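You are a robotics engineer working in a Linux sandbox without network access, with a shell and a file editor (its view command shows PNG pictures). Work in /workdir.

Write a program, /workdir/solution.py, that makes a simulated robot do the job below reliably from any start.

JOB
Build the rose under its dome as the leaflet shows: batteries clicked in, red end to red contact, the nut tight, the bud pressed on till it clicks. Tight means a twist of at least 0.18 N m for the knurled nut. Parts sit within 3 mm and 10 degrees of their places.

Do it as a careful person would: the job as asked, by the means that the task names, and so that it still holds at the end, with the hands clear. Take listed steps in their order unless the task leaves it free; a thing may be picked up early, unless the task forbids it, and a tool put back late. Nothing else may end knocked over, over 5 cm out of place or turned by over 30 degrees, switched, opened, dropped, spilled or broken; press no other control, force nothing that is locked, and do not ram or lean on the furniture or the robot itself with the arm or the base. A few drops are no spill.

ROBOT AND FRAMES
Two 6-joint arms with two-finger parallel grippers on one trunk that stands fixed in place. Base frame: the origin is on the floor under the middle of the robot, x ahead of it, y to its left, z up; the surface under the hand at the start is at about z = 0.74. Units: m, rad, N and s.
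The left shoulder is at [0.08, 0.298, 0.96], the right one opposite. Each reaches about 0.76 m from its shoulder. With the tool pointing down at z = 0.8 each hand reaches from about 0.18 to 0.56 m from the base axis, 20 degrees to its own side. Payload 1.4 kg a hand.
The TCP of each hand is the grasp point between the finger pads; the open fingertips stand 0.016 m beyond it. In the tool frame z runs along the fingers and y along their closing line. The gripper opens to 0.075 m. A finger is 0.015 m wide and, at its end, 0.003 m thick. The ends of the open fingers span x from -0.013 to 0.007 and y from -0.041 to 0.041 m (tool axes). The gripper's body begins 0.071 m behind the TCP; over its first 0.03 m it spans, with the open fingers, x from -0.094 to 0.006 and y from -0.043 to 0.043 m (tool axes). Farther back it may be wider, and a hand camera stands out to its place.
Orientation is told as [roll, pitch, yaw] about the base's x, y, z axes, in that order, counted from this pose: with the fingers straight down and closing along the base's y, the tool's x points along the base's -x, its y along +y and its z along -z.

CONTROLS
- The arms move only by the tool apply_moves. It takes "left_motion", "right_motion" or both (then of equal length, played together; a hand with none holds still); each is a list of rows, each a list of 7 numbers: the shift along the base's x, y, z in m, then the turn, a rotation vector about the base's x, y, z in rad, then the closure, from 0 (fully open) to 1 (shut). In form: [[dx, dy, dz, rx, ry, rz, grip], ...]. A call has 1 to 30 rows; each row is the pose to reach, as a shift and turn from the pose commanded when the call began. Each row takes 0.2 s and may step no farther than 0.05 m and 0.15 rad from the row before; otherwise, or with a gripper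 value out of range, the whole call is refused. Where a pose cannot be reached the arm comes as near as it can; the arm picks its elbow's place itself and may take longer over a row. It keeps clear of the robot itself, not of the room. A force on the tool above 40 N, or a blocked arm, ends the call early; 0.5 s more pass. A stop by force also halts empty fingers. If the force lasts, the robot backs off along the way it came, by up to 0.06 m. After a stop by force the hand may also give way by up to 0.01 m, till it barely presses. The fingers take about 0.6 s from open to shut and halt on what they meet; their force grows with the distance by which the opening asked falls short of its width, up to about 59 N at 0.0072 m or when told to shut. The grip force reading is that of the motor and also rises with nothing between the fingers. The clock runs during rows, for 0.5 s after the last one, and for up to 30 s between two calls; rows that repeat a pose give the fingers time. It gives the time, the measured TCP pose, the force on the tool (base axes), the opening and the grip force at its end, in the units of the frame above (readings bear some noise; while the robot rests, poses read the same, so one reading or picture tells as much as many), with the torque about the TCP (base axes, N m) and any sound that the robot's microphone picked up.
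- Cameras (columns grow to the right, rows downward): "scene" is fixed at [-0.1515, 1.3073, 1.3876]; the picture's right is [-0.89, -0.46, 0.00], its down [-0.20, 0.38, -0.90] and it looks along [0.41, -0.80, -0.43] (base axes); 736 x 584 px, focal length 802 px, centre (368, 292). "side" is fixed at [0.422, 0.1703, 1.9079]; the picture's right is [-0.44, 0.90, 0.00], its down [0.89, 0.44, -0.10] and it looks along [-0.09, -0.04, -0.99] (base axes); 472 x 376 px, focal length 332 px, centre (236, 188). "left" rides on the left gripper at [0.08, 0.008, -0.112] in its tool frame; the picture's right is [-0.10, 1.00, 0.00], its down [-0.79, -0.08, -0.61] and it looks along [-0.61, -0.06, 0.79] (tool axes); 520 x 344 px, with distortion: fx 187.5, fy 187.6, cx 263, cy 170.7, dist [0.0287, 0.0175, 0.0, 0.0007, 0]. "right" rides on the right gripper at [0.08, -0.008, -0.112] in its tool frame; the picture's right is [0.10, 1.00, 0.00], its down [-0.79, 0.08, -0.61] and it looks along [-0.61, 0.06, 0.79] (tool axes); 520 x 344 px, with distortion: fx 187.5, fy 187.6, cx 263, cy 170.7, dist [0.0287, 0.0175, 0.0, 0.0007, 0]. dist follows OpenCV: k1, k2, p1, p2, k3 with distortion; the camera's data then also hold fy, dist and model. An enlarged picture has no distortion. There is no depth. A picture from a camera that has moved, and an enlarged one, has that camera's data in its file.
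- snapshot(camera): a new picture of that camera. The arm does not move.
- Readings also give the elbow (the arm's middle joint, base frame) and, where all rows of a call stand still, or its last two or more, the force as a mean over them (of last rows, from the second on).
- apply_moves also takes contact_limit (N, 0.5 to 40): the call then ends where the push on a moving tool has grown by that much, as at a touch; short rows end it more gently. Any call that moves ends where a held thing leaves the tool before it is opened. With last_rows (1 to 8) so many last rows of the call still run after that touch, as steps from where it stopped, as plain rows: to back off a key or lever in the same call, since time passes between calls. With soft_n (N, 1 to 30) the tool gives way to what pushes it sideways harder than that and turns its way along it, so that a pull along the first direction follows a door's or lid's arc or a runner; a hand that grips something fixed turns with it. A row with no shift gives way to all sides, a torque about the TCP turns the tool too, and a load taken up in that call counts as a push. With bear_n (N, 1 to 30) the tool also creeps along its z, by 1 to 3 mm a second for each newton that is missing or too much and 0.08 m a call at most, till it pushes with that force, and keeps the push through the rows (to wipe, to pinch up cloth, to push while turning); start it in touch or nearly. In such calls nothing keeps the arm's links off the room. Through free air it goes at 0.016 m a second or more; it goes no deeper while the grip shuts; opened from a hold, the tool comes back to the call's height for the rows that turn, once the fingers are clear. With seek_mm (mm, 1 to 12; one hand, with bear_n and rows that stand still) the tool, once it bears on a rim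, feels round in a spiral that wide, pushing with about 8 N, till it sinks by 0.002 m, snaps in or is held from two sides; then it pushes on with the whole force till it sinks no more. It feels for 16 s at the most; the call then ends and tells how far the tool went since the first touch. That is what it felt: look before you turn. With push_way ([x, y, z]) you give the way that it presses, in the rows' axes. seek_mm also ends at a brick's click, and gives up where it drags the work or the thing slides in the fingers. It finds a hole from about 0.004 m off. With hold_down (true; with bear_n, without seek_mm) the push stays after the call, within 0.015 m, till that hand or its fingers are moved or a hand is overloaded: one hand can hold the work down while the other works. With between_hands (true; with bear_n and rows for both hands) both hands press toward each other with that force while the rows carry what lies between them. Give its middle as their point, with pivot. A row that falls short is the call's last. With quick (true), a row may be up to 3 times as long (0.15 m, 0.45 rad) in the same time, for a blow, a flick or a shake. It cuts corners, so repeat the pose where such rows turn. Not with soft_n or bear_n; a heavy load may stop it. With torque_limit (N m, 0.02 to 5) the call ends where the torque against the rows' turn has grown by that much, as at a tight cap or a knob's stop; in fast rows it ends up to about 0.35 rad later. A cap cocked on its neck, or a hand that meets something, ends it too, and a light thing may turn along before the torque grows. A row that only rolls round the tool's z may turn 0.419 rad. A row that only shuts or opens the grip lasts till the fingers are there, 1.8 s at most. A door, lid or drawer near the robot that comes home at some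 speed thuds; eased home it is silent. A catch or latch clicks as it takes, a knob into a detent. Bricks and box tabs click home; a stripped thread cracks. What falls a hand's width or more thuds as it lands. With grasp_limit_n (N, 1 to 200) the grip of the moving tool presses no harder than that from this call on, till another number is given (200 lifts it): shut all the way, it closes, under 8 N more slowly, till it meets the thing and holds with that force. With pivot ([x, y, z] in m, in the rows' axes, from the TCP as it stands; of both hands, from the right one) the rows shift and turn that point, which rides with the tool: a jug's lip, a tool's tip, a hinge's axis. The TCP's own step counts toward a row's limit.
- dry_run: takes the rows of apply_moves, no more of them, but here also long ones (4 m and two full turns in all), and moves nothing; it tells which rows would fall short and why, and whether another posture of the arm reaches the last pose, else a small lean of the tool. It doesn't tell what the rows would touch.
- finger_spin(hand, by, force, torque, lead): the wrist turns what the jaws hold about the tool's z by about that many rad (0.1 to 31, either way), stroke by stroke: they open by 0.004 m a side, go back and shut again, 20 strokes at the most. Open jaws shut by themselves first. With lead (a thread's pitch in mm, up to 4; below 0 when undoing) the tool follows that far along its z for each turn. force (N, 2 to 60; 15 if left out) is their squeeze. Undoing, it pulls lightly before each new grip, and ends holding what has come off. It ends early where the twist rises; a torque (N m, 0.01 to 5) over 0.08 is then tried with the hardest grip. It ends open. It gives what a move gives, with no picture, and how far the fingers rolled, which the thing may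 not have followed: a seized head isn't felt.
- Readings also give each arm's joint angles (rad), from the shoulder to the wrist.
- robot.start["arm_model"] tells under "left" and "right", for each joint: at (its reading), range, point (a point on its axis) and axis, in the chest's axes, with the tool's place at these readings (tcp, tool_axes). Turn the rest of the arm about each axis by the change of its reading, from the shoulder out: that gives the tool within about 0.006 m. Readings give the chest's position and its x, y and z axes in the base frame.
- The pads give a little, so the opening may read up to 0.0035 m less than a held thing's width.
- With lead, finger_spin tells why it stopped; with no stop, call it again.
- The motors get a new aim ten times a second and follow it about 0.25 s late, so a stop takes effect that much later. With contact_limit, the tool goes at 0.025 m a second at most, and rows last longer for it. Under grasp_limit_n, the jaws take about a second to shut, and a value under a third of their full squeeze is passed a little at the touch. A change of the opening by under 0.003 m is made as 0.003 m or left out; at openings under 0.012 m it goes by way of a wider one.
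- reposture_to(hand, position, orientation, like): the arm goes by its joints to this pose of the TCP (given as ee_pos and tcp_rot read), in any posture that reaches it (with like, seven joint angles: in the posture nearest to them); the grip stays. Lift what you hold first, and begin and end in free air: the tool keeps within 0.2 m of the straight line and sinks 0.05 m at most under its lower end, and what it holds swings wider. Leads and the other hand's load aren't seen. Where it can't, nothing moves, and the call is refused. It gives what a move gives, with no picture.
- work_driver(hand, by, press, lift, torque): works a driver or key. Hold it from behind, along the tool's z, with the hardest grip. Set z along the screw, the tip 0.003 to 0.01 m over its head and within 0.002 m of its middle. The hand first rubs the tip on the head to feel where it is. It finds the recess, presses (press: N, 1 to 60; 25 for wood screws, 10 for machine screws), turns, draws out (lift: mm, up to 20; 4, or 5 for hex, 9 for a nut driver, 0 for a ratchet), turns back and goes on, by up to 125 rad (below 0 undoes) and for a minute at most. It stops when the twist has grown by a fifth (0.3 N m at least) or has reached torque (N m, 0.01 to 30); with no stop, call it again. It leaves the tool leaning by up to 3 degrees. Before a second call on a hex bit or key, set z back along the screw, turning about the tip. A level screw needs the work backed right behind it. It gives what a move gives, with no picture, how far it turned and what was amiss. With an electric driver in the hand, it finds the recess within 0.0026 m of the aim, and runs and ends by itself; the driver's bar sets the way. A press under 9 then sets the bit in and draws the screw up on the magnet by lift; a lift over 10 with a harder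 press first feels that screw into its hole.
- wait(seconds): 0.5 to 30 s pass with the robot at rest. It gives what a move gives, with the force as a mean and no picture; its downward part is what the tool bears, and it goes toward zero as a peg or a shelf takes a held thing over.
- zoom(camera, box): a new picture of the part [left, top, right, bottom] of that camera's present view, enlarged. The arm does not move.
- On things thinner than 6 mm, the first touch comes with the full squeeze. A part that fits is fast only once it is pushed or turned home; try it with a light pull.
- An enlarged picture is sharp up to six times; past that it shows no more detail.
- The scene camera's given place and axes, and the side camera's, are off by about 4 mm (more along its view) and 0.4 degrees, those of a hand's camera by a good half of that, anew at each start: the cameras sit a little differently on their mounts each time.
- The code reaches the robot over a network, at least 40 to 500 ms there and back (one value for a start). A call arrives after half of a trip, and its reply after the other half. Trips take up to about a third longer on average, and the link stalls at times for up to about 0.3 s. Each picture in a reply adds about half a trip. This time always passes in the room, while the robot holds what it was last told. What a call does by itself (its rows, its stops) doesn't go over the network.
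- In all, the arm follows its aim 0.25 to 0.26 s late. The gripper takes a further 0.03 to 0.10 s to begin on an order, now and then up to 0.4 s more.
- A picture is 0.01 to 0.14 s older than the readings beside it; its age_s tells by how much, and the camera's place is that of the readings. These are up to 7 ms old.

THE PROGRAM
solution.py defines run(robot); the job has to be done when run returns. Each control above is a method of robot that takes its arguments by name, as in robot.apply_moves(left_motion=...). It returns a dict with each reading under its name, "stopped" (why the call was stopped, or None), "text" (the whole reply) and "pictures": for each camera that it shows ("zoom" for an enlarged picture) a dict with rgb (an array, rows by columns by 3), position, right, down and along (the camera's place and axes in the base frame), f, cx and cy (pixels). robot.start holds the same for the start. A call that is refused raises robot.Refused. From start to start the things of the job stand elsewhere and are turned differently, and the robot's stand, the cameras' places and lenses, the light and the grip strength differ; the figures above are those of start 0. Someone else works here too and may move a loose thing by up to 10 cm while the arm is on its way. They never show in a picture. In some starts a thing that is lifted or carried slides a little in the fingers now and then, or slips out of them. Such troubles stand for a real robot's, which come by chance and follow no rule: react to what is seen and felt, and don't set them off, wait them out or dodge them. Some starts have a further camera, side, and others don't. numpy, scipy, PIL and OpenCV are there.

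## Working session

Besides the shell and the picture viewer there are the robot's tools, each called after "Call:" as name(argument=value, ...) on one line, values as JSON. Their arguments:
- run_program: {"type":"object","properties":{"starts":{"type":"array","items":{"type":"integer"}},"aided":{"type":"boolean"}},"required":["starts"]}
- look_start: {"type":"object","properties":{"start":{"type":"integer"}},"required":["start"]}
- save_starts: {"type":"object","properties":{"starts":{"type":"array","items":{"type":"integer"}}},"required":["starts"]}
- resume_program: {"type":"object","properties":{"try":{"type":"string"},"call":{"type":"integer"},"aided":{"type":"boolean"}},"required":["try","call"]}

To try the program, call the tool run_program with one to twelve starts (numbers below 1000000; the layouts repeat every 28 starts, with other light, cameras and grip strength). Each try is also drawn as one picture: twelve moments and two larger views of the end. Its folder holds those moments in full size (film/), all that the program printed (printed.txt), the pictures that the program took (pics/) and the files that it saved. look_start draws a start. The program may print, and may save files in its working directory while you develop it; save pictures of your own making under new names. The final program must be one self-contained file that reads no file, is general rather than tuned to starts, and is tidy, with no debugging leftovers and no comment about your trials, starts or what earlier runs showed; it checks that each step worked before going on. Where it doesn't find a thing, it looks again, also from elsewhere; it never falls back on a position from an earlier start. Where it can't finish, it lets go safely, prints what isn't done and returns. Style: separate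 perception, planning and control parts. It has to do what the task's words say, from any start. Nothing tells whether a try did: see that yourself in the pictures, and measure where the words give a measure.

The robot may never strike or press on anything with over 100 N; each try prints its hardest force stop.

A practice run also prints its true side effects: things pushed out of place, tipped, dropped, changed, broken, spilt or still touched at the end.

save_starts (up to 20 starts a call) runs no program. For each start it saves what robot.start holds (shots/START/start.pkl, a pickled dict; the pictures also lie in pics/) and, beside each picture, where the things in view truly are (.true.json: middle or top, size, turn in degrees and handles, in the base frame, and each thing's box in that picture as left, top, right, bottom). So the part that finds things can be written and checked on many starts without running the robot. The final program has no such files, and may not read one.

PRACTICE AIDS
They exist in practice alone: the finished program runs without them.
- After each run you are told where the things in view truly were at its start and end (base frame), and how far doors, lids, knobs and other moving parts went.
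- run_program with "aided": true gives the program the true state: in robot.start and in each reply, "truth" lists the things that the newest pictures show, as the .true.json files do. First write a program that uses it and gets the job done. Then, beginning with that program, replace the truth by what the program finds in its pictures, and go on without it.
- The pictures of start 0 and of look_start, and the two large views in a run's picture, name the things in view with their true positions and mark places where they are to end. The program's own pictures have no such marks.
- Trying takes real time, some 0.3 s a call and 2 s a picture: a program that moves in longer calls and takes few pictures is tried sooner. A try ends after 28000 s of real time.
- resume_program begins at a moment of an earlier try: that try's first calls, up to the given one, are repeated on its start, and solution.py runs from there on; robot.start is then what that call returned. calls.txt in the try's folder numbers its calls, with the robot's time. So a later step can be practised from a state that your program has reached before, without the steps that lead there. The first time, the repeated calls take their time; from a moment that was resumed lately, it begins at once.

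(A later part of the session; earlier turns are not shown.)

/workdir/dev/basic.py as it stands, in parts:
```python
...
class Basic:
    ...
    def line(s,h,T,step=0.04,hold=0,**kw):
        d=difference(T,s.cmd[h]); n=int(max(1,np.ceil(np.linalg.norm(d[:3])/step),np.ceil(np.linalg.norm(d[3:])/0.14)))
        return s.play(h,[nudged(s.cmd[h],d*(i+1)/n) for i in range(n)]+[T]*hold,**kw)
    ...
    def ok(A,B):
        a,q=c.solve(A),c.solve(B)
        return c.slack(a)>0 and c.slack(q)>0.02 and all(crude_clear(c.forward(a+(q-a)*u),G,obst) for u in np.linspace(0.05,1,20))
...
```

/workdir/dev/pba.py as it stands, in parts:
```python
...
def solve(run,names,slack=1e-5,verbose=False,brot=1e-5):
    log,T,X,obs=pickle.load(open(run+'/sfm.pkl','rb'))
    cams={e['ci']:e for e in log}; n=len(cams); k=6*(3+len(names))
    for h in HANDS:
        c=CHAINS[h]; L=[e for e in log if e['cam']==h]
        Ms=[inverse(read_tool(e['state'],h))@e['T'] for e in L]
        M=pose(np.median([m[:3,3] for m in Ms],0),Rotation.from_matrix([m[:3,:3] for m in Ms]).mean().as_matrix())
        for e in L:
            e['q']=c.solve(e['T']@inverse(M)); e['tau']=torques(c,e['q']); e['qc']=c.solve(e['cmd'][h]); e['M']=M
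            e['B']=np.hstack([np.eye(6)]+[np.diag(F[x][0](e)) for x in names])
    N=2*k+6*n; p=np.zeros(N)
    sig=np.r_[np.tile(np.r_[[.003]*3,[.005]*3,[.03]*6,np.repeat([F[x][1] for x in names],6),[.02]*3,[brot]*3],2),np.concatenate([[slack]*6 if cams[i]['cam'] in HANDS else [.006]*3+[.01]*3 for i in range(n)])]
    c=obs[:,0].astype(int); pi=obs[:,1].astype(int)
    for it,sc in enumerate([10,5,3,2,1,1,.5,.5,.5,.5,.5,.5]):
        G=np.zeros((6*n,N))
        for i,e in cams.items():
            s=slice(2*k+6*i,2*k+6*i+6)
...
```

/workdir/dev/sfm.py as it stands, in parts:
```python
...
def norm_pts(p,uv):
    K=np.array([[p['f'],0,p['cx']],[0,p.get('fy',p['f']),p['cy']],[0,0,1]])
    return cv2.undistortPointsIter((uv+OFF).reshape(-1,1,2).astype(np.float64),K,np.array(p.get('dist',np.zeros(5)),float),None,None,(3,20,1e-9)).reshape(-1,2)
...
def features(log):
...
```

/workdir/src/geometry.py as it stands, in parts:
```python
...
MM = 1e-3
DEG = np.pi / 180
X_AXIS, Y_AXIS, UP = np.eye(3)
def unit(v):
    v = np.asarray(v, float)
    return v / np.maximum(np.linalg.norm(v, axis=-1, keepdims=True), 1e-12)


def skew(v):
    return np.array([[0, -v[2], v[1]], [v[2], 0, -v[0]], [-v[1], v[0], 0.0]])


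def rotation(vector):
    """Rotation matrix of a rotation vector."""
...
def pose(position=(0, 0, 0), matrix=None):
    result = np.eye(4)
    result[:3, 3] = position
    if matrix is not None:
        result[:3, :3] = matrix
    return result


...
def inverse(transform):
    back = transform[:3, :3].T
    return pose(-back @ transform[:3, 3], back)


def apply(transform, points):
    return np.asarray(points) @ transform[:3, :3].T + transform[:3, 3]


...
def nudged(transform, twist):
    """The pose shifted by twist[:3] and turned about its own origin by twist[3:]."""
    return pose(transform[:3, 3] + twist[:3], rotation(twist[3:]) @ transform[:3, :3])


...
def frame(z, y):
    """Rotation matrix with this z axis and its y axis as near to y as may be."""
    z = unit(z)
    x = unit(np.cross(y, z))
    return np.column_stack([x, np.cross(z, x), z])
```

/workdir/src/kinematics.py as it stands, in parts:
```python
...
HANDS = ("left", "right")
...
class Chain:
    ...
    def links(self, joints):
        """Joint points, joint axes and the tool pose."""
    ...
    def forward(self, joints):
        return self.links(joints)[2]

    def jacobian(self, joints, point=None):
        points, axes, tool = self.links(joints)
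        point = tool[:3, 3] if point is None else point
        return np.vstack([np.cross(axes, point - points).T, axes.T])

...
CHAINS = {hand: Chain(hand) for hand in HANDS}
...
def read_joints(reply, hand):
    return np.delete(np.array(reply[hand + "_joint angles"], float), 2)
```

```bash
cd /workdir; python3 - <<'E'
import sys; sys.path.insert(0,'/workdir/dev')
from basic import *
import glob
out=pickle.load(open(sorted(glob.glob('runs/*/out.pkl'))[-1],'rb')); c=CHAINS['right']
np.set_printoptions(formatter={'float':lambda x:f'{x:6.1f}'})
q0=out[15]['qc']
for o in out:
    if o['tag']=='step': print(f"{(o['qc']-q0)[0]*1e3:4.0f}",(c.solve(o['T'])-q0)*1e3*[1,1,-1,1,1,1],np.array(o['F']))
    else: print(f"{o['tag']:7s}",(o['qc']-o['q'])*1e3,(o['T'][:3,3]-[.42,-.07,.77])*1e3,np.array(o['F']),np.array(o['M'])*10)
E
```

```text
   3 [   0.6  -11.2    8.3    4.5    5.9    3.6] [   0.3   -0.3    1.2]
   6 [   3.4   -8.1    9.6    7.1    6.8    5.4] [  -1.5   -1.6    0.7]
   9 [   6.7   -0.7    8.5   11.4    8.7    6.7] [  -6.6   -4.5   -0.7]
  12 [   7.5   -0.7    9.6   10.6    9.2    7.5] [   2.5    2.2    0.9]
  15 [  13.2    0.2    9.0    9.4   14.3    9.2] [  -1.0   -0.8    0.6]
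  18 [  17.9    9.0   16.8   21.2   16.1   10.9] [  -5.4   -4.0   -0.3]
  21 [  18.7    6.6   14.8   17.3   15.2   11.7] [  -0.1   -1.0   -0.1]
  24 [  20.7    7.2   15.3   18.4   19.0   18.8] [  -0.6   -2.2    1.1]
  21 [  20.4    6.8   14.2   17.7   19.0   18.4] [  -1.7   -2.1    0.3]
  18 [  19.3    7.6   15.3   19.4   16.6   17.3] [  -4.0   -2.3   -0.5]
  15 [  16.8    7.7   13.6   10.3   16.4   16.8] [   3.0    1.1    0.7]
  12 [  15.7   10.0   16.3   15.0   17.3   15.7] [  -2.8   -2.6    0.9]
   9 [  13.0    9.1    8.8    8.1   12.3   15.1] [  -2.4   -0.2   -0.2]
   6 [  11.3    6.4    4.3    4.3   12.8   13.4] [   0.8    0.4   -0.2]
   3 [   6.7    6.7    3.3   -0.9    9.7   11.7] [   6.5    3.3   -0.2]
   0 [   6.3    7.9    3.7    1.5    9.9   11.3] [  -1.7   -0.2   -0.5]
  -3 [   0.7    7.3    2.1   -0.1    3.9    1.7] [  -3.0   -2.1   -0.5]
  -6 [  -2.1    7.0    3.0    1.3    0.7    2.9] [  -1.0    0.5   -0.6]
  -9 [  -4.4    6.6   -1.0   -8.0   -1.9   -6.4] [   3.3    3.4   -0.5]
 -12 [  -7.8    2.7   -9.4   -9.9   -3.6   -6.8] [   0.9    0.6   -0.6]
  -9 [  -7.4    4.0   -7.5   -9.3   -3.6   -6.4] [   2.0    0.8   -0.7]
  -6 [  -5.5    2.5  -11.5   -9.5   -3.1   -5.5] [   0.1    0.5   -1.2]
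  -3 [  -4.4    3.4  -10.2   -9.2   -3.1   -4.4] [   1.2    0.0   -0.8]
   0 [  -2.4    4.6   -7.2   -7.4   -3.1   -4.4] [   2.0    0.8   -0.2]
   3 [   1.4    5.4    3.0    7.0    0.8   -2.6] [  -2.2   -1.9   -0.3]
   6 [   3.6    5.9    6.7    6.6    2.7   -0.4] [  -3.2   -0.8   -0.3]
   9 [   5.3    3.9    3.4    2.9    1.2    1.3] [  -0.1   -0.7    0.3]
  12 [  10.5    7.6   11.9   14.9    5.5    4.5] [  -0.9   -2.3    0.1]
wait    [   0.7    7.7   -3.1   -1.0    4.8    2.7] [  -2.8    2.9   59.9] [  -2.1   -1.7   -0.2] [   0.1   -0.2    0.1]
wait    [   0.7    7.7   -3.1   -1.0    4.8    2.7] [  -2.8    2.9   59.9] [  -1.9   -1.8   -0.2] [   0.2    0.0    0.1]
wait    [   0.7    7.7   -3.1   -1.0    4.8    2.7] [  -2.8    3.0   59.9] [  -2.2   -1.6    0.2] [   0.0    0.0    0.5]
home    [  -6.3   -4.3    1.9   -1.0   -2.2   -6.3] [  -1.5    2.2   58.5] [   2.8    2.1    0.0] [  -0.1    0.5   -0.4]
low     [  -2.3   16.9   -3.7    0.5   -2.2   -4.3] [   1.3    1.9    6.2] [  -0.5    0.5    0.8] [  -0.3    0.3   -0.3]
press   [  -2.3   17.4   -2.0   -2.8   -2.2   -4.3] [   1.0    2.0    4.4] [  -0.8    0.2    1.4] [  -0.3    0.3   -0.2]
press   [  -2.3   15.0   -2.3   -1.1   -2.2   -4.3] [   1.2    1.8    2.1] [  -2.2   -1.1    1.4] [   0.0    0.1   -0.4]
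press   [  -2.3   15.6   -0.7   -3.3   -2.2   -4.3] [   1.2    2.0    0.1] [  -0.8    0.1    1.1] [  -0.2    0.4   -0.1]
press   [  -2.3   12.3   -0.2   -4.5   -2.2   -4.3] [   0.4    1.5   -2.9] [  -2.2   -1.2    1.2] [  -0.3    0.6   -0.2]
press   [  -2.3   12.0    1.3   -6.7   -2.2   -4.3] [   0.8    1.7   -4.4] [  -1.6   -0.7    1.3] [  -0.4    0.2   -0.1]
press   [  -2.3   10.7    2.7   -5.8   -2.2   -4.3] [   0.9    1.7   -6.8] [  -1.4   -0.6    1.3] [  -0.2   -0.1    0.0]
press   [  -2.3   12.5    4.0   -3.9   -2.2   -4.3] [   1.8    2.2   -7.9] [  -0.1    0.1    1.1] [  -0.3    0.2   -0.3]
press   [  -2.3   15.3    3.3   -4.0   -2.2   -4.3] [   2.4    2.4   -9.4] [   0.2    0.3    1.5] [  -0.5    0.2   -0.3]
press   [  -2.3   17.2    2.4   -4.0   -2.2   -4.3] [   2.5    2.4  -10.7] [   0.0    0.3    1.2] [  -0.4    0.1    0.0]
press   [  -2.3   14.1    3.5   -5.0   -2.2   -4.3] [   2.0    2.2  -13.3] [  -1.4   -0.3    1.5] [  -0.1    0.3   -0.1]
press   [  -2.3   16.0    4.6   -7.0   -2.2   -4.3] [   2.3    2.4  -13.9] [  -0.5    0.2    2.8] [   0.0   -0.6    0.0]
press   [  -2.3   20.0    5.5  -11.9   -2.2   -4.3] [   2.3    2.4  -14.1] [  -2.1   -0.9    3.4] [  -0.1   -0.7   -0.5]
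press   [  -2.3   24.0    6.4  -16.8   -2.2   -4.3] [   2.4    2.4  -14.3] [  -1.9   -0.6    4.1] [  -0.2   -0.9   -0.3]
press   [  -2.3   28.0    7.2  -21.6   -2.2   -4.3] [   2.4    2.5  -14.4] [  -2.5   -0.8    5.4] [  -0.1   -0.5   -0.7]
press   [  -2.3   32.1    8.0  -24.5   -2.2   -4.3] [   2.3    2.4  -14.6] [  -2.6   -1.1    5.4] [  -0.1   -0.6   -0.5]
press   [  -2.3   34.2    8.7  -29.3   -2.2   -4.3] [   2.3    2.5  -14.8] [  -0.9   -0.0    6.6] [  -0.4   -0.7   -0.3]
press   [  -2.3   38.3    9.3  -34.0   -2.2   -4.3] [   2.2    2.7  -14.9] [  -0.8   -0.1    7.5] [  -0.4    0.0   -0.4]
press   [  -2.3   42.5    9.8  -38.7   -2.2   -4.3] [   2.3    2.6  -15.0] [  -0.9   -0.5    8.3] [  -0.4   -0.3    0.0]
press   [  -2.3   46.7   10.3  -43.4   -2.2   -4.3] [   2.3    2.6  -15.1] [  -1.1   -0.9    8.5] [  -0.2   -0.3   -0.1]
press   [  -2.3   51.0   10.7  -48.1   -2.2   -4.3] [   2.2    2.5  -15.3] [  -1.5   -0.7    9.2] [  -0.4   -0.5    0.0]
press   [  -2.3   55.3   11.0  -52.7   -0.2   -4.3] [   2.2    2.6  -15.4] [  -2.3   -1.5    9.6] [  -0.2   -0.9    0.0]
release [  -2.3   51.0   10.7  -48.1   -0.2   -4.3] [   2.2    2.6  -15.3] [  -1.6   -0.6    8.9] [  -0.2   -0.7   -0.2]
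release [  -2.3   38.3    9.3  -34.0   -0.2   -4.3] [   2.1    2.6  -14.9] [  -3.0   -1.2    6.7] [   0.0   -1.4   -0.3]
release [  -2.3   28.0    7.2  -21.6   -0.2   -4.3] [   2.1    3.0  -14.5] [   0.8    0.3    4.3] [  -0.5    0.0   -0.2]
release [  -2.3   16.0    4.6   -9.0   -0.2   -4.3] [   2.1    2.8  -14.0] [  -0.0   -0.3    1.7] [  -0.2    0.0   -0.1]
release [  -1.3    4.3    1.3    5.0   -0.2   -4.3] [   2.0    2.3  -13.8] [  -0.5    0.0    0.4] [  -0.3    0.2   -0.3]
release [  -1.3   -5.0   -0.7    2.3   -0.2   -4.3] [  -1.5    0.2  -12.6] [  -0.9   -0.0   -0.8] [  -0.2   -0.3   -0.3]
release [  -2.3  -16.0   -5.3    7.9   -0.2   -4.3] [  -3.1   -0.8  -11.4] [   2.3    1.6   -1.8] [   0.5    0.2   -0.3]
up      [  -2.3  -17.2   -2.6    5.4   -0.2   -4.3] [  -3.3   -0.6    1.9] [   4.6    2.8   -2.4] [  -0.1   -0.5    0.2]
contact [  -2.3   55.1   26.0  -96.5   -0.2   -4.3] [  -3.1   -0.3    1.4] [  -0.4   -0.3    0.4] [   0.2    0.3   -0.3]
still   [  -2.3   55.1   26.0  -96.5   -0.2   -4.3] [  -3.1   -0.3    1.4] [  -0.2    0.1    0.1] [   0.0   -0.4    0.3]
bear    [  -2.3   25.1   12.0  -38.5   -0.2   -4.3] [   0.0    1.1  -15.8] [  -1.2   -0.7    6.0] [  -0.5    0.0    0.2]
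still   [  -2.3   25.1   12.0  -38.5   -0.2   -4.3] [  -0.1    1.5  -15.7] [  -1.3   -0.9    9.9] [  -0.6   -0.5   -0.4]
up30    [  -2.3   30.1   12.0  -56.5   -0.2   -4.3] [  -3.0   -0.5  -13.2] [  -0.3   -0.5   -1.0] [   0.0   -0.3   -0.2]
```

```bash
cd /workdir
python3 - <<'E'
import sys; sys.path.insert(0,'/workdir/dev')
from sfm import *
import sfm
log=pickle.load(open('runs/007_start0/log.pkl','rb'))
res={'left':[],'right':[]}
for i in range(0,128,2):
    a,b=log[i]['pic'],log[i+1]['pic']
    assert log[i]['box'] is None
    # render zoom into wide geometry and phase-correlate
    H,W=a['rgb'].shape[:2]; k=b['f']/a['f']
    v,u=np.mgrid[0:H,0:W]; x=norm_pts(a,np.c_[u.ravel(),v.ravel()].astype(float))
    m=(x*b['f']+[b['cx'],b['cy']]-0.5).reshape(H,W,2).astype(np.float32)
    gb=cv2.GaussianBlur(cv2.cvtColor(b['rgb'],cv2.COLOR_RGB2GRAY).astype(np.float32),(0,0),k*.5)
    w=cv2.remap(gb,m[...,0],m[...,1],cv2.INTER_LINEAR); ok=(m[...,0]>8)&(m[...,0]<W-8)&(m[...,1]>8)&(m[...,1]<H-8)
    g=cv2.cvtColor(a['rgb'],cv2.COLOR_RGB2GRAY).astype(np.float32)
    try: cc,M=cv2.findTransformECC(g,w,np.eye(2,3,dtype=np.float32),cv2.MOTION_TRANSLATION,(3,50,1e-6),ok.astype(np.uint8),3)
    except Exception: continue
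    res[log[i]['cam']].append([M[0,2],M[1,2],k,np.abs(a['position']-b['position']).max()*1e3,np.abs(a['along']-b['along']).max()*1e3])
for h in res: r=np.array(res[h]); print(h,np.median(r,0),np.std(r,0))
print(log[33]['box'],{k:v for k,v in log[33]['pic'].items() if k!='rgb'})
E
sed -i "s/e\['q'\]=c.solve(e\['T'\]@inverse(M));/e['q']=c.solve(read_tool(e['state'],h)) if READ else c.solve(e['T']@inverse(M));/; s/^F={/READ=False\nF={/" dev/pba.py; python3 - <<'E'
import sys; sys.path.insert(0,'/workdir/dev')
import pba
for r in (False,True):
    pba.READ=r; pba.solve('/workdir/runs/006_start0',['tau','sgn','e'])
E
```

```text
left [-0.0898 -0.1036  3.2469  0.      0.    ] [0.0849 0.1062 0.8323 0.0244 0.0308]
right [-0.1158 -0.1353  3.2203  0.      0.    ] [0.1041 0.1666 1.1202 0.0381 0.0381]
[np.float64(177.85220299157015), np.float64(17.024596127257702), np.float64(339.6202758341651), np.float64(124.04039816158974)] {'position': array([0.4719, 0.3569, 0.8958]), 'right': array([-0.8592, -0.4617,  0.2204]), 'down': array([-0.0176,  0.4572,  0.8892]), 'along': array([-0.5113,  0.7602, -0.4009]), 'f': 607.6, 'cx': 273.7, 'cy': 491.1, 'age_s': 0.031}
['tau', 'sgn', 'e'] 1e-05 med 0.3043 cost 3305
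['tau', 'sgn', 'e'] 1e-05 med 0.3115 cost 3482
```

```bash
cd /workdir; cat > src/armmodel.py <<'E'
import numpy as np
from geometry import *
from kinematics import *

# ----------------------------------------------------------------------------
# Where an arm truly is, given what its motors read.
# ----------------------------------------------------------------------------
JOINT_STIFFNESS = np.array([80.0, 80.0, 80.0, 10.0, 10.0, 10.0])
LINK_MASSES = np.array([1.47, 0.98, 0.47, 0.40, 0.70])
JOINT_SCATTER = np.array([1.1, 0.6, 0.6, 0.6, 0.8, 0.8]) * 1e-3


def camera_mount(side):
    axes = np.array([[-0.0973 * side, 0.9953, 0.0], [-0.7873, -0.077 * side, -0.6117]])
    return pose([0.0796, 0.0079 * side, -0.1115], frame(np.cross(*axes), axes[1]))


class ArmModel:
    """An arm with its errors: camera seat, joint zeros, flex, play and the seat of its foot."""

    SEAT, ZERO, FLEX, PLAY, LAG, FOOT = (slice(6 * i, 6 * i + 6) for i in range(6))
    USUAL = np.r_[np.zeros(12), [0, 0.8, 1.0, 5.0, 8.0, 0], [0, 0, 0, 1.5, 1.5, 0],
                  [-300, -60, -50, -50, -100, -130], np.zeros(6)] * 1e-3
    DOUBT = np.r_[[2.5, 2.5, 4, 4, 4, 4], [20, 20, 20, 35, 30, 30], [0.01, 0.4, 0.6, 2, 4, 0.01],
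                  [0.01, 0.01, 0.01, 1.5, 1.5, 0.01], [100, 40, 30, 30, 60, 60], [15, 15, 15, 15, 15, 0.01]] * 1e-3

    def __init__(self, hand):
        self.hand = hand
        self.chain = CHAINS[hand]
        self.mount = camera_mount(self.chain.side)
        self.values = self.USUAL.copy()
        self.covariance = np.diag(self.DOUBT ** 2)

    @property
    def foot(self):
        shift = self.values[self.FOOT]
        return pose(self.chain.foot + shift[:3], rotation(shift[3:])) @ pose(-self.chain.foot)

    @property
    def camera_in_tool(self):
        seat = self.values[self.SEAT]
        return self.mount @ pose(seat[:3], rotation(seat[3:]))

    def weight_torques(self, joints):
        points, axes, tool = self.chain.links(joints)
        centres = np.vstack([(points[1:5] + points[2:6]) / 2, apply(tool, [-0.044, 0, -0.09])])
        arms = centres[None] - points[:, None]
        carried = np.arange(6)[:, None] <= np.arange(1, 6)[None]
        moments = np.cross(arms, -9.81 * UP) * (LINK_MASSES * carried)[..., None]
        return (moments.sum(1) * axes).sum(1)

    def terms(self, joints, lag):
        """Matrix that turns the zero, flex, play and lag values into joint errors."""
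        torque = self.weight_torques(joints)
        lag = np.clip(lag, [-0.007, -0.06, -0.06, -0.06, -0.02, -0.02], [0.007, 0.06, 0.06, 0.06, 0.02, 0.02])
        return np.hstack([np.eye(6), np.diag(torque), np.diag(np.tanh(torque / 0.03)), np.diag(lag)])

    def joint_errors(self, joints, lag):
        return self.terms(joints, lag) @ self.values[self.ZERO.start:self.LAG.stop]

    def tool(self, joints, lag):
        """True tool pose at these readings; lag is the command less the reading."""
        return self.foot @ self.chain.forward(joints + self.joint_errors(joints, lag))

    def solve(self, tools):
        """Readings that give these true tool poses, flex left aside."""
        return self.chain.solve(inverse(self.foot) @ tools) - self.values[self.ZERO]

    def readings_for(self, tool, lag=np.zeros(6)):
        """Readings that give exactly this true tool pose."""
        joints = self.chain.solve(inverse(self.foot) @ tool)
        return joints - self.joint_errors(joints - self.values[self.ZERO], lag)

    def camera(self, joints, lag):
        """True camera pose, and how it changes with the model's values and with the joints."""
        terms = self.terms(joints, lag)
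        true = joints + terms @ self.values[self.ZERO.start:self.LAG.stop]
        placed = self.chain.forward(true) @ self.camera_in_tool
        by_joints = self.chain.jacobian(true, placed[:3, 3])
        by_foot = np.eye(6)
        by_foot[:3, 3:] = -skew(placed[:3, 3] - self.chain.foot)
        by_seat = np.kron(np.eye(2), placed[:3, :3])
        return self.foot @ placed, np.hstack([by_seat, by_joints @ terms, by_foot]), by_joints
E
cat > src/views.py <<'E'
from functools import cached_property
import cv2
import numpy as np
from geometry import *
from kinematics import *

# ----------------------------------------------------------------------------
# Pictures and their colours.
# ----------------------------------------------------------------------------


def given_pose(picture):
    return pose(picture["position"], frame(picture["along"], picture["down"]))


class View:
    """A picture without distortion, with the pose of its camera and that pose's covariance."""

    def __init__(self, camera, picture):
        self.camera = camera
        self.rgb = np.ascontiguousarray(picture["rgb"])
        self.focal = float(picture["f"])
        self.centre = np.array([picture["cx"], picture["cy"]]) - 0.5
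        self.size = np.array(self.rgb.shape[1::-1])
        if picture.get("dist") is not None:
            flat = np.array([[self.focal, 0, self.centre[0]], [0, self.focal, self.centre[1]], [0, 0, 1]])
            lens = flat.copy()
            lens[1, 1] = picture.get("fy", self.focal)
            maps = cv2.initUndistortRectifyMap(lens, np.array(picture["dist"], float), None, flat,
                                               tuple(map(int, self.size)), cv2.CV_32FC1)
            self.rgb = cv2.remap(self.rgb, *maps, cv2.INTER_CUBIC, borderMode=cv2.BORDER_REPLICATE)
        self.given = self.pose = given_pose(picture)
        self.covariance = np.diag([4 * MM] * 3 + [0.4 * DEG] * 3) ** 2
        self.joints = self.lag = None
        self.hands = []

    def project(self, points):
        """Pixels and depths of points."""
        local = (points - self.pose[:3, 3]) @ self.pose[:3, :3]
        depth = local[..., 2]
        return local[..., :2] * (self.focal / np.maximum(depth, 0.01))[..., None] + self.centre, depth

    def rays(self, pixels):
        flat = (np.asarray(pixels, float) - self.centre) / self.focal
        return unit(np.concatenate([flat, np.ones_like(flat[..., :1])], -1) @ self.pose[:3, :3].T)

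    def inside(self, pixels, margin=0):
        return ((pixels >= margin) & (pixels <= self.size - 1 - margin)).all(-1)

    def pixel_slopes(self, points):
        """How the pixels of points change with the points: (..., 2, 3)."""
        local = (points - self.pose[:3, 3]) @ self.pose[:3, :3]
        depth = np.maximum(local[..., 2:], 0.01)
        axes = self.pose[:3, :3].T
        return (axes[:2] - (local[..., :2] / depth)[..., None] * axes[2]) * (self.focal / depth)[..., None]
E
cat > src/calibration.py <<'E'
import itertools
import cv2
import numpy as np
from geometry import *
from kinematics import *
from armmodel import *
from views import *

# ----------------------------------------------------------------------------
# Calibration: the arms' errors and the fixed cameras' places, from pictures of the bench.
# ----------------------------------------------------------------------------


def triangulate(origins, rays):
    """The point nearest to these rays, and how widely they cross."""
    across = np.eye(3) - rays[:, :, None] * rays[:, None, :]
    total = across.sum(0)
    point = np.linalg.solve(total + 1e-9 * np.eye(3), (across @ origins[:, :, None]).sum(0)[:, 0])
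    return point, np.linalg.eigvalsh(total)[0] / len(rays)


class Calibration:
    """Bundle adjustment over picture features, with the cameras tied to the arm models."""

    def __init__(self):
        self.arms = {hand: ArmModel(hand) for hand in HANDS}
        self.fixed = {}
        self.views, self.features, self.links = [], [], []
        self.points = np.zeros((0, 3))
        self.sift = cv2.SIFT_create(nfeatures=900, contrastThreshold=0.02, enable_precise_upscale=True)

    def place(self, view):
        """Gives the view its true pose as far as it is known."""
        if view.camera in HANDS:
            arm = self.arms[view.camera]
            view.pose, _, by_joints = arm.camera(view.joints, view.lag)
            view.covariance = (by_joints * JOINT_SCATTER ** 2) @ by_joints.T + np.diag([0.1 * MM] * 3 + [3e-4] * 3) ** 2
        elif view.camera in self.fixed:
            view.pose = nudged(view.given, self.fixed[view.camera])
            view.covariance = np.diag([0.7 * MM] * 3 + [5e-4] * 3) ** 2

    def add(self, view, mask=None):
        keys, words = self.sift.detectAndCompute(cv2.cvtColor(view.rgb, cv2.COLOR_RGB2GRAY), mask)
        if len(keys) < 15:
            return
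        pixels, sizes = np.array([key.pt for key in keys]), np.array([key.size for key in keys])
        self.views.append(view)
        self.features.append((pixels, sizes, np.sqrt(words / words.sum(1, keepdims=True))))
        last = len(self.views) - 1
        for other in range(last):
            if view.camera in HANDS or view.camera != self.views[other].camera:
                self.links += [((other, i), (last, j)) for i, j in self._match(other, last)]

    def _match(self, a, b):
        (pixels_a, _, words_a), (pixels_b, _, words_b) = self.features[a], self.features[b]
        likeness = words_a @ words_b.T
        rows = np.arange(len(likeness))
        best, mutual = likeness.argmax(1), likeness.argmax(0)
        first = likeness[rows, best]
        likeness[rows, best] = 0
        sure = (1 - first < 0.64 * (1 - likeness.max(1))) & (mutual[best] == rows)
        view_a, view_b = self.views[a], self.views[b]
        line = unit(view_b.pose[:3, 3] - view_a.pose[:3, 3])
        skewness = (np.cross(view_a.rays(pixels_a), line) * view_b.rays(pixels_b[best])).sum(1)
        rows = rows[sure & (abs(skewness) < 0.2)]
        if len(rows) < 12:
            return []
        slack = 1.2 * np.sqrt(max(view_a.focal, view_b.focal) / min(view_a.focal, view_b.focal))
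        _, kept = cv2.findFundamentalMat(pixels_a[rows], pixels_b[best[rows]], cv2.FM_RANSAC, slack, 0.99, 300)
        if kept is None or kept.sum() < 12:
            return []
        return [(i, best[i]) for i in rows[kept.ravel() > 0]]

    def _tracks(self):
        parent = {}

        def root(key):
            while parent.setdefault(key, key) != key:
                parent[key] = key = parent[parent[key]]
            return key

        for a, b in self.links:
            parent[root(a)] = root(b)
        groups = {}
        for key in list(parent):
            groups.setdefault(root(key), []).append(key)
        return [group for group in groups.values() if 3 <= len(group) == len({index for index, _ in group})]

    def _sightings(self):
        """Points, and for each sighting: view, point, pixel and weight."""
        points, rows = [], []
        for track in self._tracks():
            origins = np.array([self.views[v].pose[:3, 3] for v, _ in track])
            rays = np.array([self.views[v].rays(self.features[v][0][i]) for v, i in track])
            point, crossing = triangulate(origins, rays)
            if crossing > 0.004 and ((point - origins) * rays).sum(1).min() > 0.05:
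                rows += [(v, len(points), *self.features[v][0][i], 1 / max(1, self.features[v][1][i] / 4))
                         for v, i in track]
                points.append(point)
        rows = np.array(rows).reshape(-1, 5)
        return np.array(points), rows[:, 0].astype(int), rows[:, 1].astype(int), rows[:, 2:4], rows[:, 4]

    def _cameras(self, values, blocks):
        """Puts the views where these values say; gives their poses' slopes by the values."""
        slopes = np.zeros((len(self.views), 6, len(values)))
        for hand in HANDS:
            self.arms[hand].values = values[blocks[hand]].copy()
        for index, view in enumerate(self.views):
            if view.camera in HANDS:
                scatter = values[blocks[index]]
                view.pose, by_values, by_joints = self.arms[view.camera].camera(view.joints + scatter, view.lag)
                slopes[index, :, blocks[view.camera]], slopes[index, :, blocks[index]] = by_values, by_joints
            else:
                self.fixed[view.camera] = values[blocks[view.camera]].copy()
                view.pose = nudged(view.given, self.fixed[view.camera])
                slopes[index, :, blocks[view.camera]] = np.eye(6)
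        return slopes.reshape(-1, len(values))

    def adjust(self, scales):
        """Solves with an ever narrower robust loss; gives the number of good sightings for each hand."""
        points, seen_in, seen_point, pixels, trust = self._sightings()
        if len(points) < 30:
            return dict.fromkeys(HANDS, 0)
        unknowns = {hand: (arm.values, arm.USUAL, arm.DOUBT) for hand, arm in self.arms.items()}
        for index, view in enumerate(self.views):
            if view.camera in HANDS:
                unknowns[index] = (np.zeros(6), np.zeros(6), JOINT_SCATTER)
            else:
                unknowns[view.camera] = (self.fixed.get(view.camera, np.zeros(6)), np.zeros(6),
                                         np.array([4 * MM] * 3 + [0.35 * DEG] * 3))
        values, usual, doubt = (np.concatenate(column) for column in zip(*unknowns.values()))
        ends = itertools.accumulate(len(entry[0]) for entry in unknowns.values())
        blocks = {key: slice(end - len(entry[0]), end) for (key, entry), end in zip(unknowns.items(), ends)}
        count = len(self.views)
        for scale in scales:
            slopes = self._cameras(values, blocks)
            misses, by_point, by_camera = np.zeros((len(pixels), 2)), np.zeros((len(pixels), 2, 3)), np.zeros((len(pixels), 2, 6))
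            for index, view in enumerate(self.views):
                mine = seen_in == index
                there = points[seen_point[mine]]
                misses[mine], by_point[mine] = view.project(there)[0] - pixels[mine], view.pixel_slopes(there)
                by_camera[mine, :, 3:] = np.cross(by_point[mine], (there - view.pose[:3, 3])[:, None])
            by_camera[..., :3] = -by_point
            sizes = np.linalg.norm(misses, axis=1) * trust
            weights = trust / np.hypot(1, sizes / scale) / max(scale / 2, 0.25)
            misses *= weights[:, None]
            by_point *= weights[:, None, None]
            by_camera *= weights[:, None, None]
            point_t, camera_t = by_point.transpose(0, 2, 1), by_camera.transpose(0, 2, 1)
            point_info, point_pull = np.tile(10 * np.eye(3), (len(points), 1, 1)), np.zeros((len(points), 3, 1))
            camera_info, camera_pull = np.zeros((count, 6, 6)), np.zeros((count, 6, 1))
            mixed = np.zeros((count, len(points), 6, 3))
            np.add.at(point_info, seen_point, point_t @ by_point)
            np.add.at(point_pull, seen_point, point_t @ misses[..., None])
            np.add.at(camera_info, seen_in, camera_t @ by_camera)
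            np.add.at(camera_pull, seen_in, camera_t @ misses[..., None])
            mixed[seen_in, seen_point] = camera_t @ by_point
            point_spread = np.linalg.inv(point_info)
            gain = (mixed @ point_spread).transpose(0, 2, 1, 3).reshape(6 * count, -1)
            mixed = mixed.transpose(0, 2, 1, 3).reshape(6 * count, -1)
            reduced = -gain @ mixed.T
            for index in range(count):
                reduced[6 * index:6 * index + 6, 6 * index:6 * index + 6] += camera_info[index]
            information = slopes.T @ reduced @ slopes + np.diag(doubt ** -2)
            pull = slopes.T @ (camera_pull.ravel() - gain @ point_pull.ravel()) + (values - usual) / doubt ** 2
            step = -np.linalg.solve(information, pull)
            values = values + step
            points = points - (point_spread @ (point_pull + (mixed.T @ slopes @ step).reshape(-1, 3, 1)))[..., 0]
        self._cameras(values, blocks)
        spread = np.linalg.inv(information)
        for hand, arm in self.arms.items():
            arm.covariance = spread[blocks[hand], blocks[hand]]
        good = sizes < 1
        self.points = points[np.bincount(seen_point[good], minlength=len(points)) >= 3]
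        cameras = np.array([view.camera for view in self.views])
        return {hand: int((cameras[seen_in[good]] == hand).sum()) for hand in HANDS}

    def solve(self):
        self.adjust([20, 20, 10, 10, 5, 3, 2, 1.5])
        return self.adjust([3, 2, 1, 1, 0.6, 0.5, 0.5, 0.5, 0.5])
E
cat > dev/calib_log.py <<'E'
import sys; sys.path.insert(0,'/workdir/dev')
from basic import *
from calibration import *
def to_view(e,cal):
    v=View(e['cam'],e['pic']); h=e['cam']
    if h in HANDS:
        a=cal.arms[h]; v.joints=a.chain.solve(v.given@inverse(a.mount)); v.lag=a.chain.solve(e['cmd'][h])-read_joints(e['state'],h)
    cal.place(v); return v
def crude_mask(v):
    if v.camera not in HANDS: return None
    m=np.full(v.rgb.shape[:2],255,np.uint8); dark=(v.rgb.max(2)<85).astype(np.uint8); dark[:125]=0; dark[:,:110]=0; dark[:,430:]=0
    m[cv2.dilate(dark,np.ones((9,9)))>0]=0; m[235:,140:400]=0; return m
if __name__=='__main__':
    cal=Calibration(); t=time.time()
    l6=pickle.load(open('/workdir/runs/006_start0/log.pkl','rb')); l7=pickle.load(open('/workdir/runs/007_start0/log.pkl','rb'))
    use=[e for e in l6 if e['cam'] not in HANDS]+[e for e in l6 if e['cam'] in HANDS][::2]+[e for e in l7[:128] if e['box'] is None]
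    for e in use:
        v=to_view(e,cal); e['view']=v; cal.add(v,crude_mask(v))
    print(time.time()-t,len(cal.views)); print(cal.solve(),time.time()-t)
    for h,a in cal.arms.items(): print(np.c_[a.values.reshape(6,6),np.sqrt(np.diag(a.covariance)).reshape(6,6)].round(4)*1e3)
    print(cal.fixed)
    out=[]
    for i,e in enumerate(l7):
        v=to_view(e,cal)
        if e['cam'] in HANDS and e['box'] is not None and 'view' in l7[i-1]: v.pose=l7[i-1]['view'].pose
        v.part=e.get('part'); v.index=i; v.zoom=e['box'] is not None
        v.tools={h:cal.arms[h].tool(read_joints(e['state'],h),CHAINS[h].solve(e['cmd'][h])-read_joints(e['state'],h)) for h in HANDS}; v.widths={h:e['state'][h+'_width'] for h in HANDS}
        if e['cam'] in HANDS: v.tools[e['cam']]=v.pose@inverse(cal.arms[e['cam']].camera_in_tool)
        out.append(v)
    cal.sift=None; cal.views=cal.features=cal.links=None
    pickle.dump((cal,out),open('/workdir/tmp/views7.pkl','wb'))
E
python3 dev/calib_log.py
```

```text
13.50394892692566 129
{'left': 1967, 'right': 2021} 16.157270908355713
[[  -1.4   -2.    -2.8   -4.2    0.6    0.7    0.5    0.2    0.1    0.3    2.4    3.1]
 [   2.3    7.8    7.8  -34.3  -12.2   13.2    3.     1.4    1.4    0.8    0.3    3.9]
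 [   0.     0.7    0.3    5.6    7.3   -0.     0.     0.1    0.2    0.7    1.5    0. ]
 [   0.     0.     0.     1.3    1.5   -0.     0.     0.     0.     0.4    0.4    0. ]
 [-411.5  -54.5  -51.3  -53.7 -105.9 -140.6   48.2   16.6   18.7   21.3   34.1   30. ]
 [  -9.6   -0.4   -3.4   -0.2  -16.    -0.     3.6    3.2    3.     2.9    3.5    0. ]]
[[  -1.3   -1.7   -2.1    2.1   -2.5   -0.7    0.5    0.2    0.2    0.3    2.4    3.1]
 [  -9.4    7.1    5.    35.6  -20.5   30.6    3.     1.3    2.1    1.3    0.4    3.9]
 [   0.     0.7    0.5    5.3   10.2    0.     0.     0.1    0.3    0.7    1.7    0. ]
 [   0.     0.     0.     1.5    0.8    0.     0.     0.     0.     0.6    0.4    0. ]
 [-382.1  -72.1  -48.9  -42.7 -136.6 -144.6   53.7   15.8   19.4   21.1   30.8   31.3]
 [   3.    -4.5   -4.2   -2.4  -13.7   -0.     4.5    3.2    3.9    2.9    3.5    0. ]]
{'scene': array([-0.0021,  0.0018, -0.0009, -0.0023, -0.0031, -0.0017]), 'side': array([ 0.0025, -0.0015,  0.0014,  0.0032,  0.0065, -0.002 ])}
```

```bash
cd /workdir; ls -la . src dev tmp runs; wc -l src/*.py dev/*.py
```

```text
.:
total 48
drwxr-xr-x  9 agent agent 4096 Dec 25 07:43 .
drwxr-xr-x 22 root  root  4096 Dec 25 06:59 ..
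drwxr-xr-x  3 agent agent 4096 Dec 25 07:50 dev
-rw-r--r--  1 agent agent  678 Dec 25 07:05 mont.py
drwxr-xr-x  2 agent agent 4096 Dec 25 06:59 pics
drwxr-xr-x  9 agent agent 4096 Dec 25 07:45 runs
drwxr-xr-x 30 agent agent 4096 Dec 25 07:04 shots
-rw-r--r--  1 agent agent 1616 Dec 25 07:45 solution.py
drwxr-xr-x  3 agent agent 4096 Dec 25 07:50 src
drwxr-xr-x  3 agent agent 4096 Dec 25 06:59 start0
drwxr-xr-x  2 agent agent 4096 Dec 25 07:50 tmp

dev:
total 56
drwxr-xr-x 3 agent agent 4096 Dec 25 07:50 .
drwxr-xr-x 9 agent agent 4096 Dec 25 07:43 ..
drwxr-xr-x 2 agent agent 4096 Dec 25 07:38 __pycache__
-rw-r--r-- 1 agent agent 5012 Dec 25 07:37 basic.py
-rw-r--r-- 1 agent agent 1890 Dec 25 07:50 calib_log.py
-rw-r--r-- 1 agent agent 2784 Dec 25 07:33 fitflex.py
-rw-r--r-- 1 agent agent 4547 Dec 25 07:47 pba.py
-rw-r--r-- 1 agent agent 5155 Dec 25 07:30 sfm.py
-rw-r--r-- 1 agent agent  445 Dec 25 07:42 show.py
-rw-r--r-- 1 agent agent 1055 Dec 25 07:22 t_kin.py
-rw-r--r-- 1 agent agent 1177 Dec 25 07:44 t_stiff.py

runs:
total 36
drwxr-xr-x 9 agent agent 4096 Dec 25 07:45 .
drwxr-xr-x 9 agent agent 4096 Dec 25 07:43 ..
drwxr-xr-x 4 agent agent 4096 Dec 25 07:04 003_start0
drwxr-xr-x 4 agent agent 4096 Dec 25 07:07 004_start0
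drwxr-xr-x 4 agent agent 4096 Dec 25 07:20 005_start0
drwxr-xr-x 4 agent agent 4096 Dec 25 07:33 006_start0
drwxr-xr-x 4 agent agent 4096 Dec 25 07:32 006_start28
drwxr-xr-x 4 agent agent 4096 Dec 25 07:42 007_start0
drwxr-xr-x 4 agent agent 4096 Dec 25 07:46 008_start0

src:
total 44
drwxr-xr-x 3 agent agent 4096 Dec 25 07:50 .
drwxr-xr-x 9 agent agent 4096 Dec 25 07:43 ..
drwxr-xr-x 2 agent agent 4096 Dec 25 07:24 __pycache__
-rw-r--r-- 1 agent agent 3974 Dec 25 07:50 armmodel.py
-rw-r--r-- 1 agent agent 9646 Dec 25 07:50 calibration.py
-rw-r--r-- 1 agent agent 2228 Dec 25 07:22 geometry.py
-rw-r--r-- 1 agent agent 4249 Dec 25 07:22 kinematics.py
-rw-r--r-- 1 agent agent 2482 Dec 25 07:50 views.py

tmp:
total 106704
drwxr-xr-x 2 agent agent      4096 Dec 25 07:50 .
drwxr-xr-x 9 agent agent      4096 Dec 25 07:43 ..
-rw-r--r-- 1 agent agent    629731 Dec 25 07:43 a.jpg
-rw-r--r-- 1 agent agent    627160 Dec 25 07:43 b.jpg
-rw-r--r-- 1 agent agent      3510 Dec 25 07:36 o28
-rw-r--r-- 1 agent agent 107987666 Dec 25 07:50 views7.pkl
   83 src/armmodel.py
  180 src/calibration.py
   78 src/geometry.py
   89 src/kinematics.py
   55 src/views.py
   81 dev/basic.py
   31 dev/calib_log.py
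   43 dev/fitflex.py
   63 dev/pba.py
   87 dev/sfm.py
    8 dev/show.py
   24 dev/t_kin.py
   14 dev/t_stiff.py
  836 total
```

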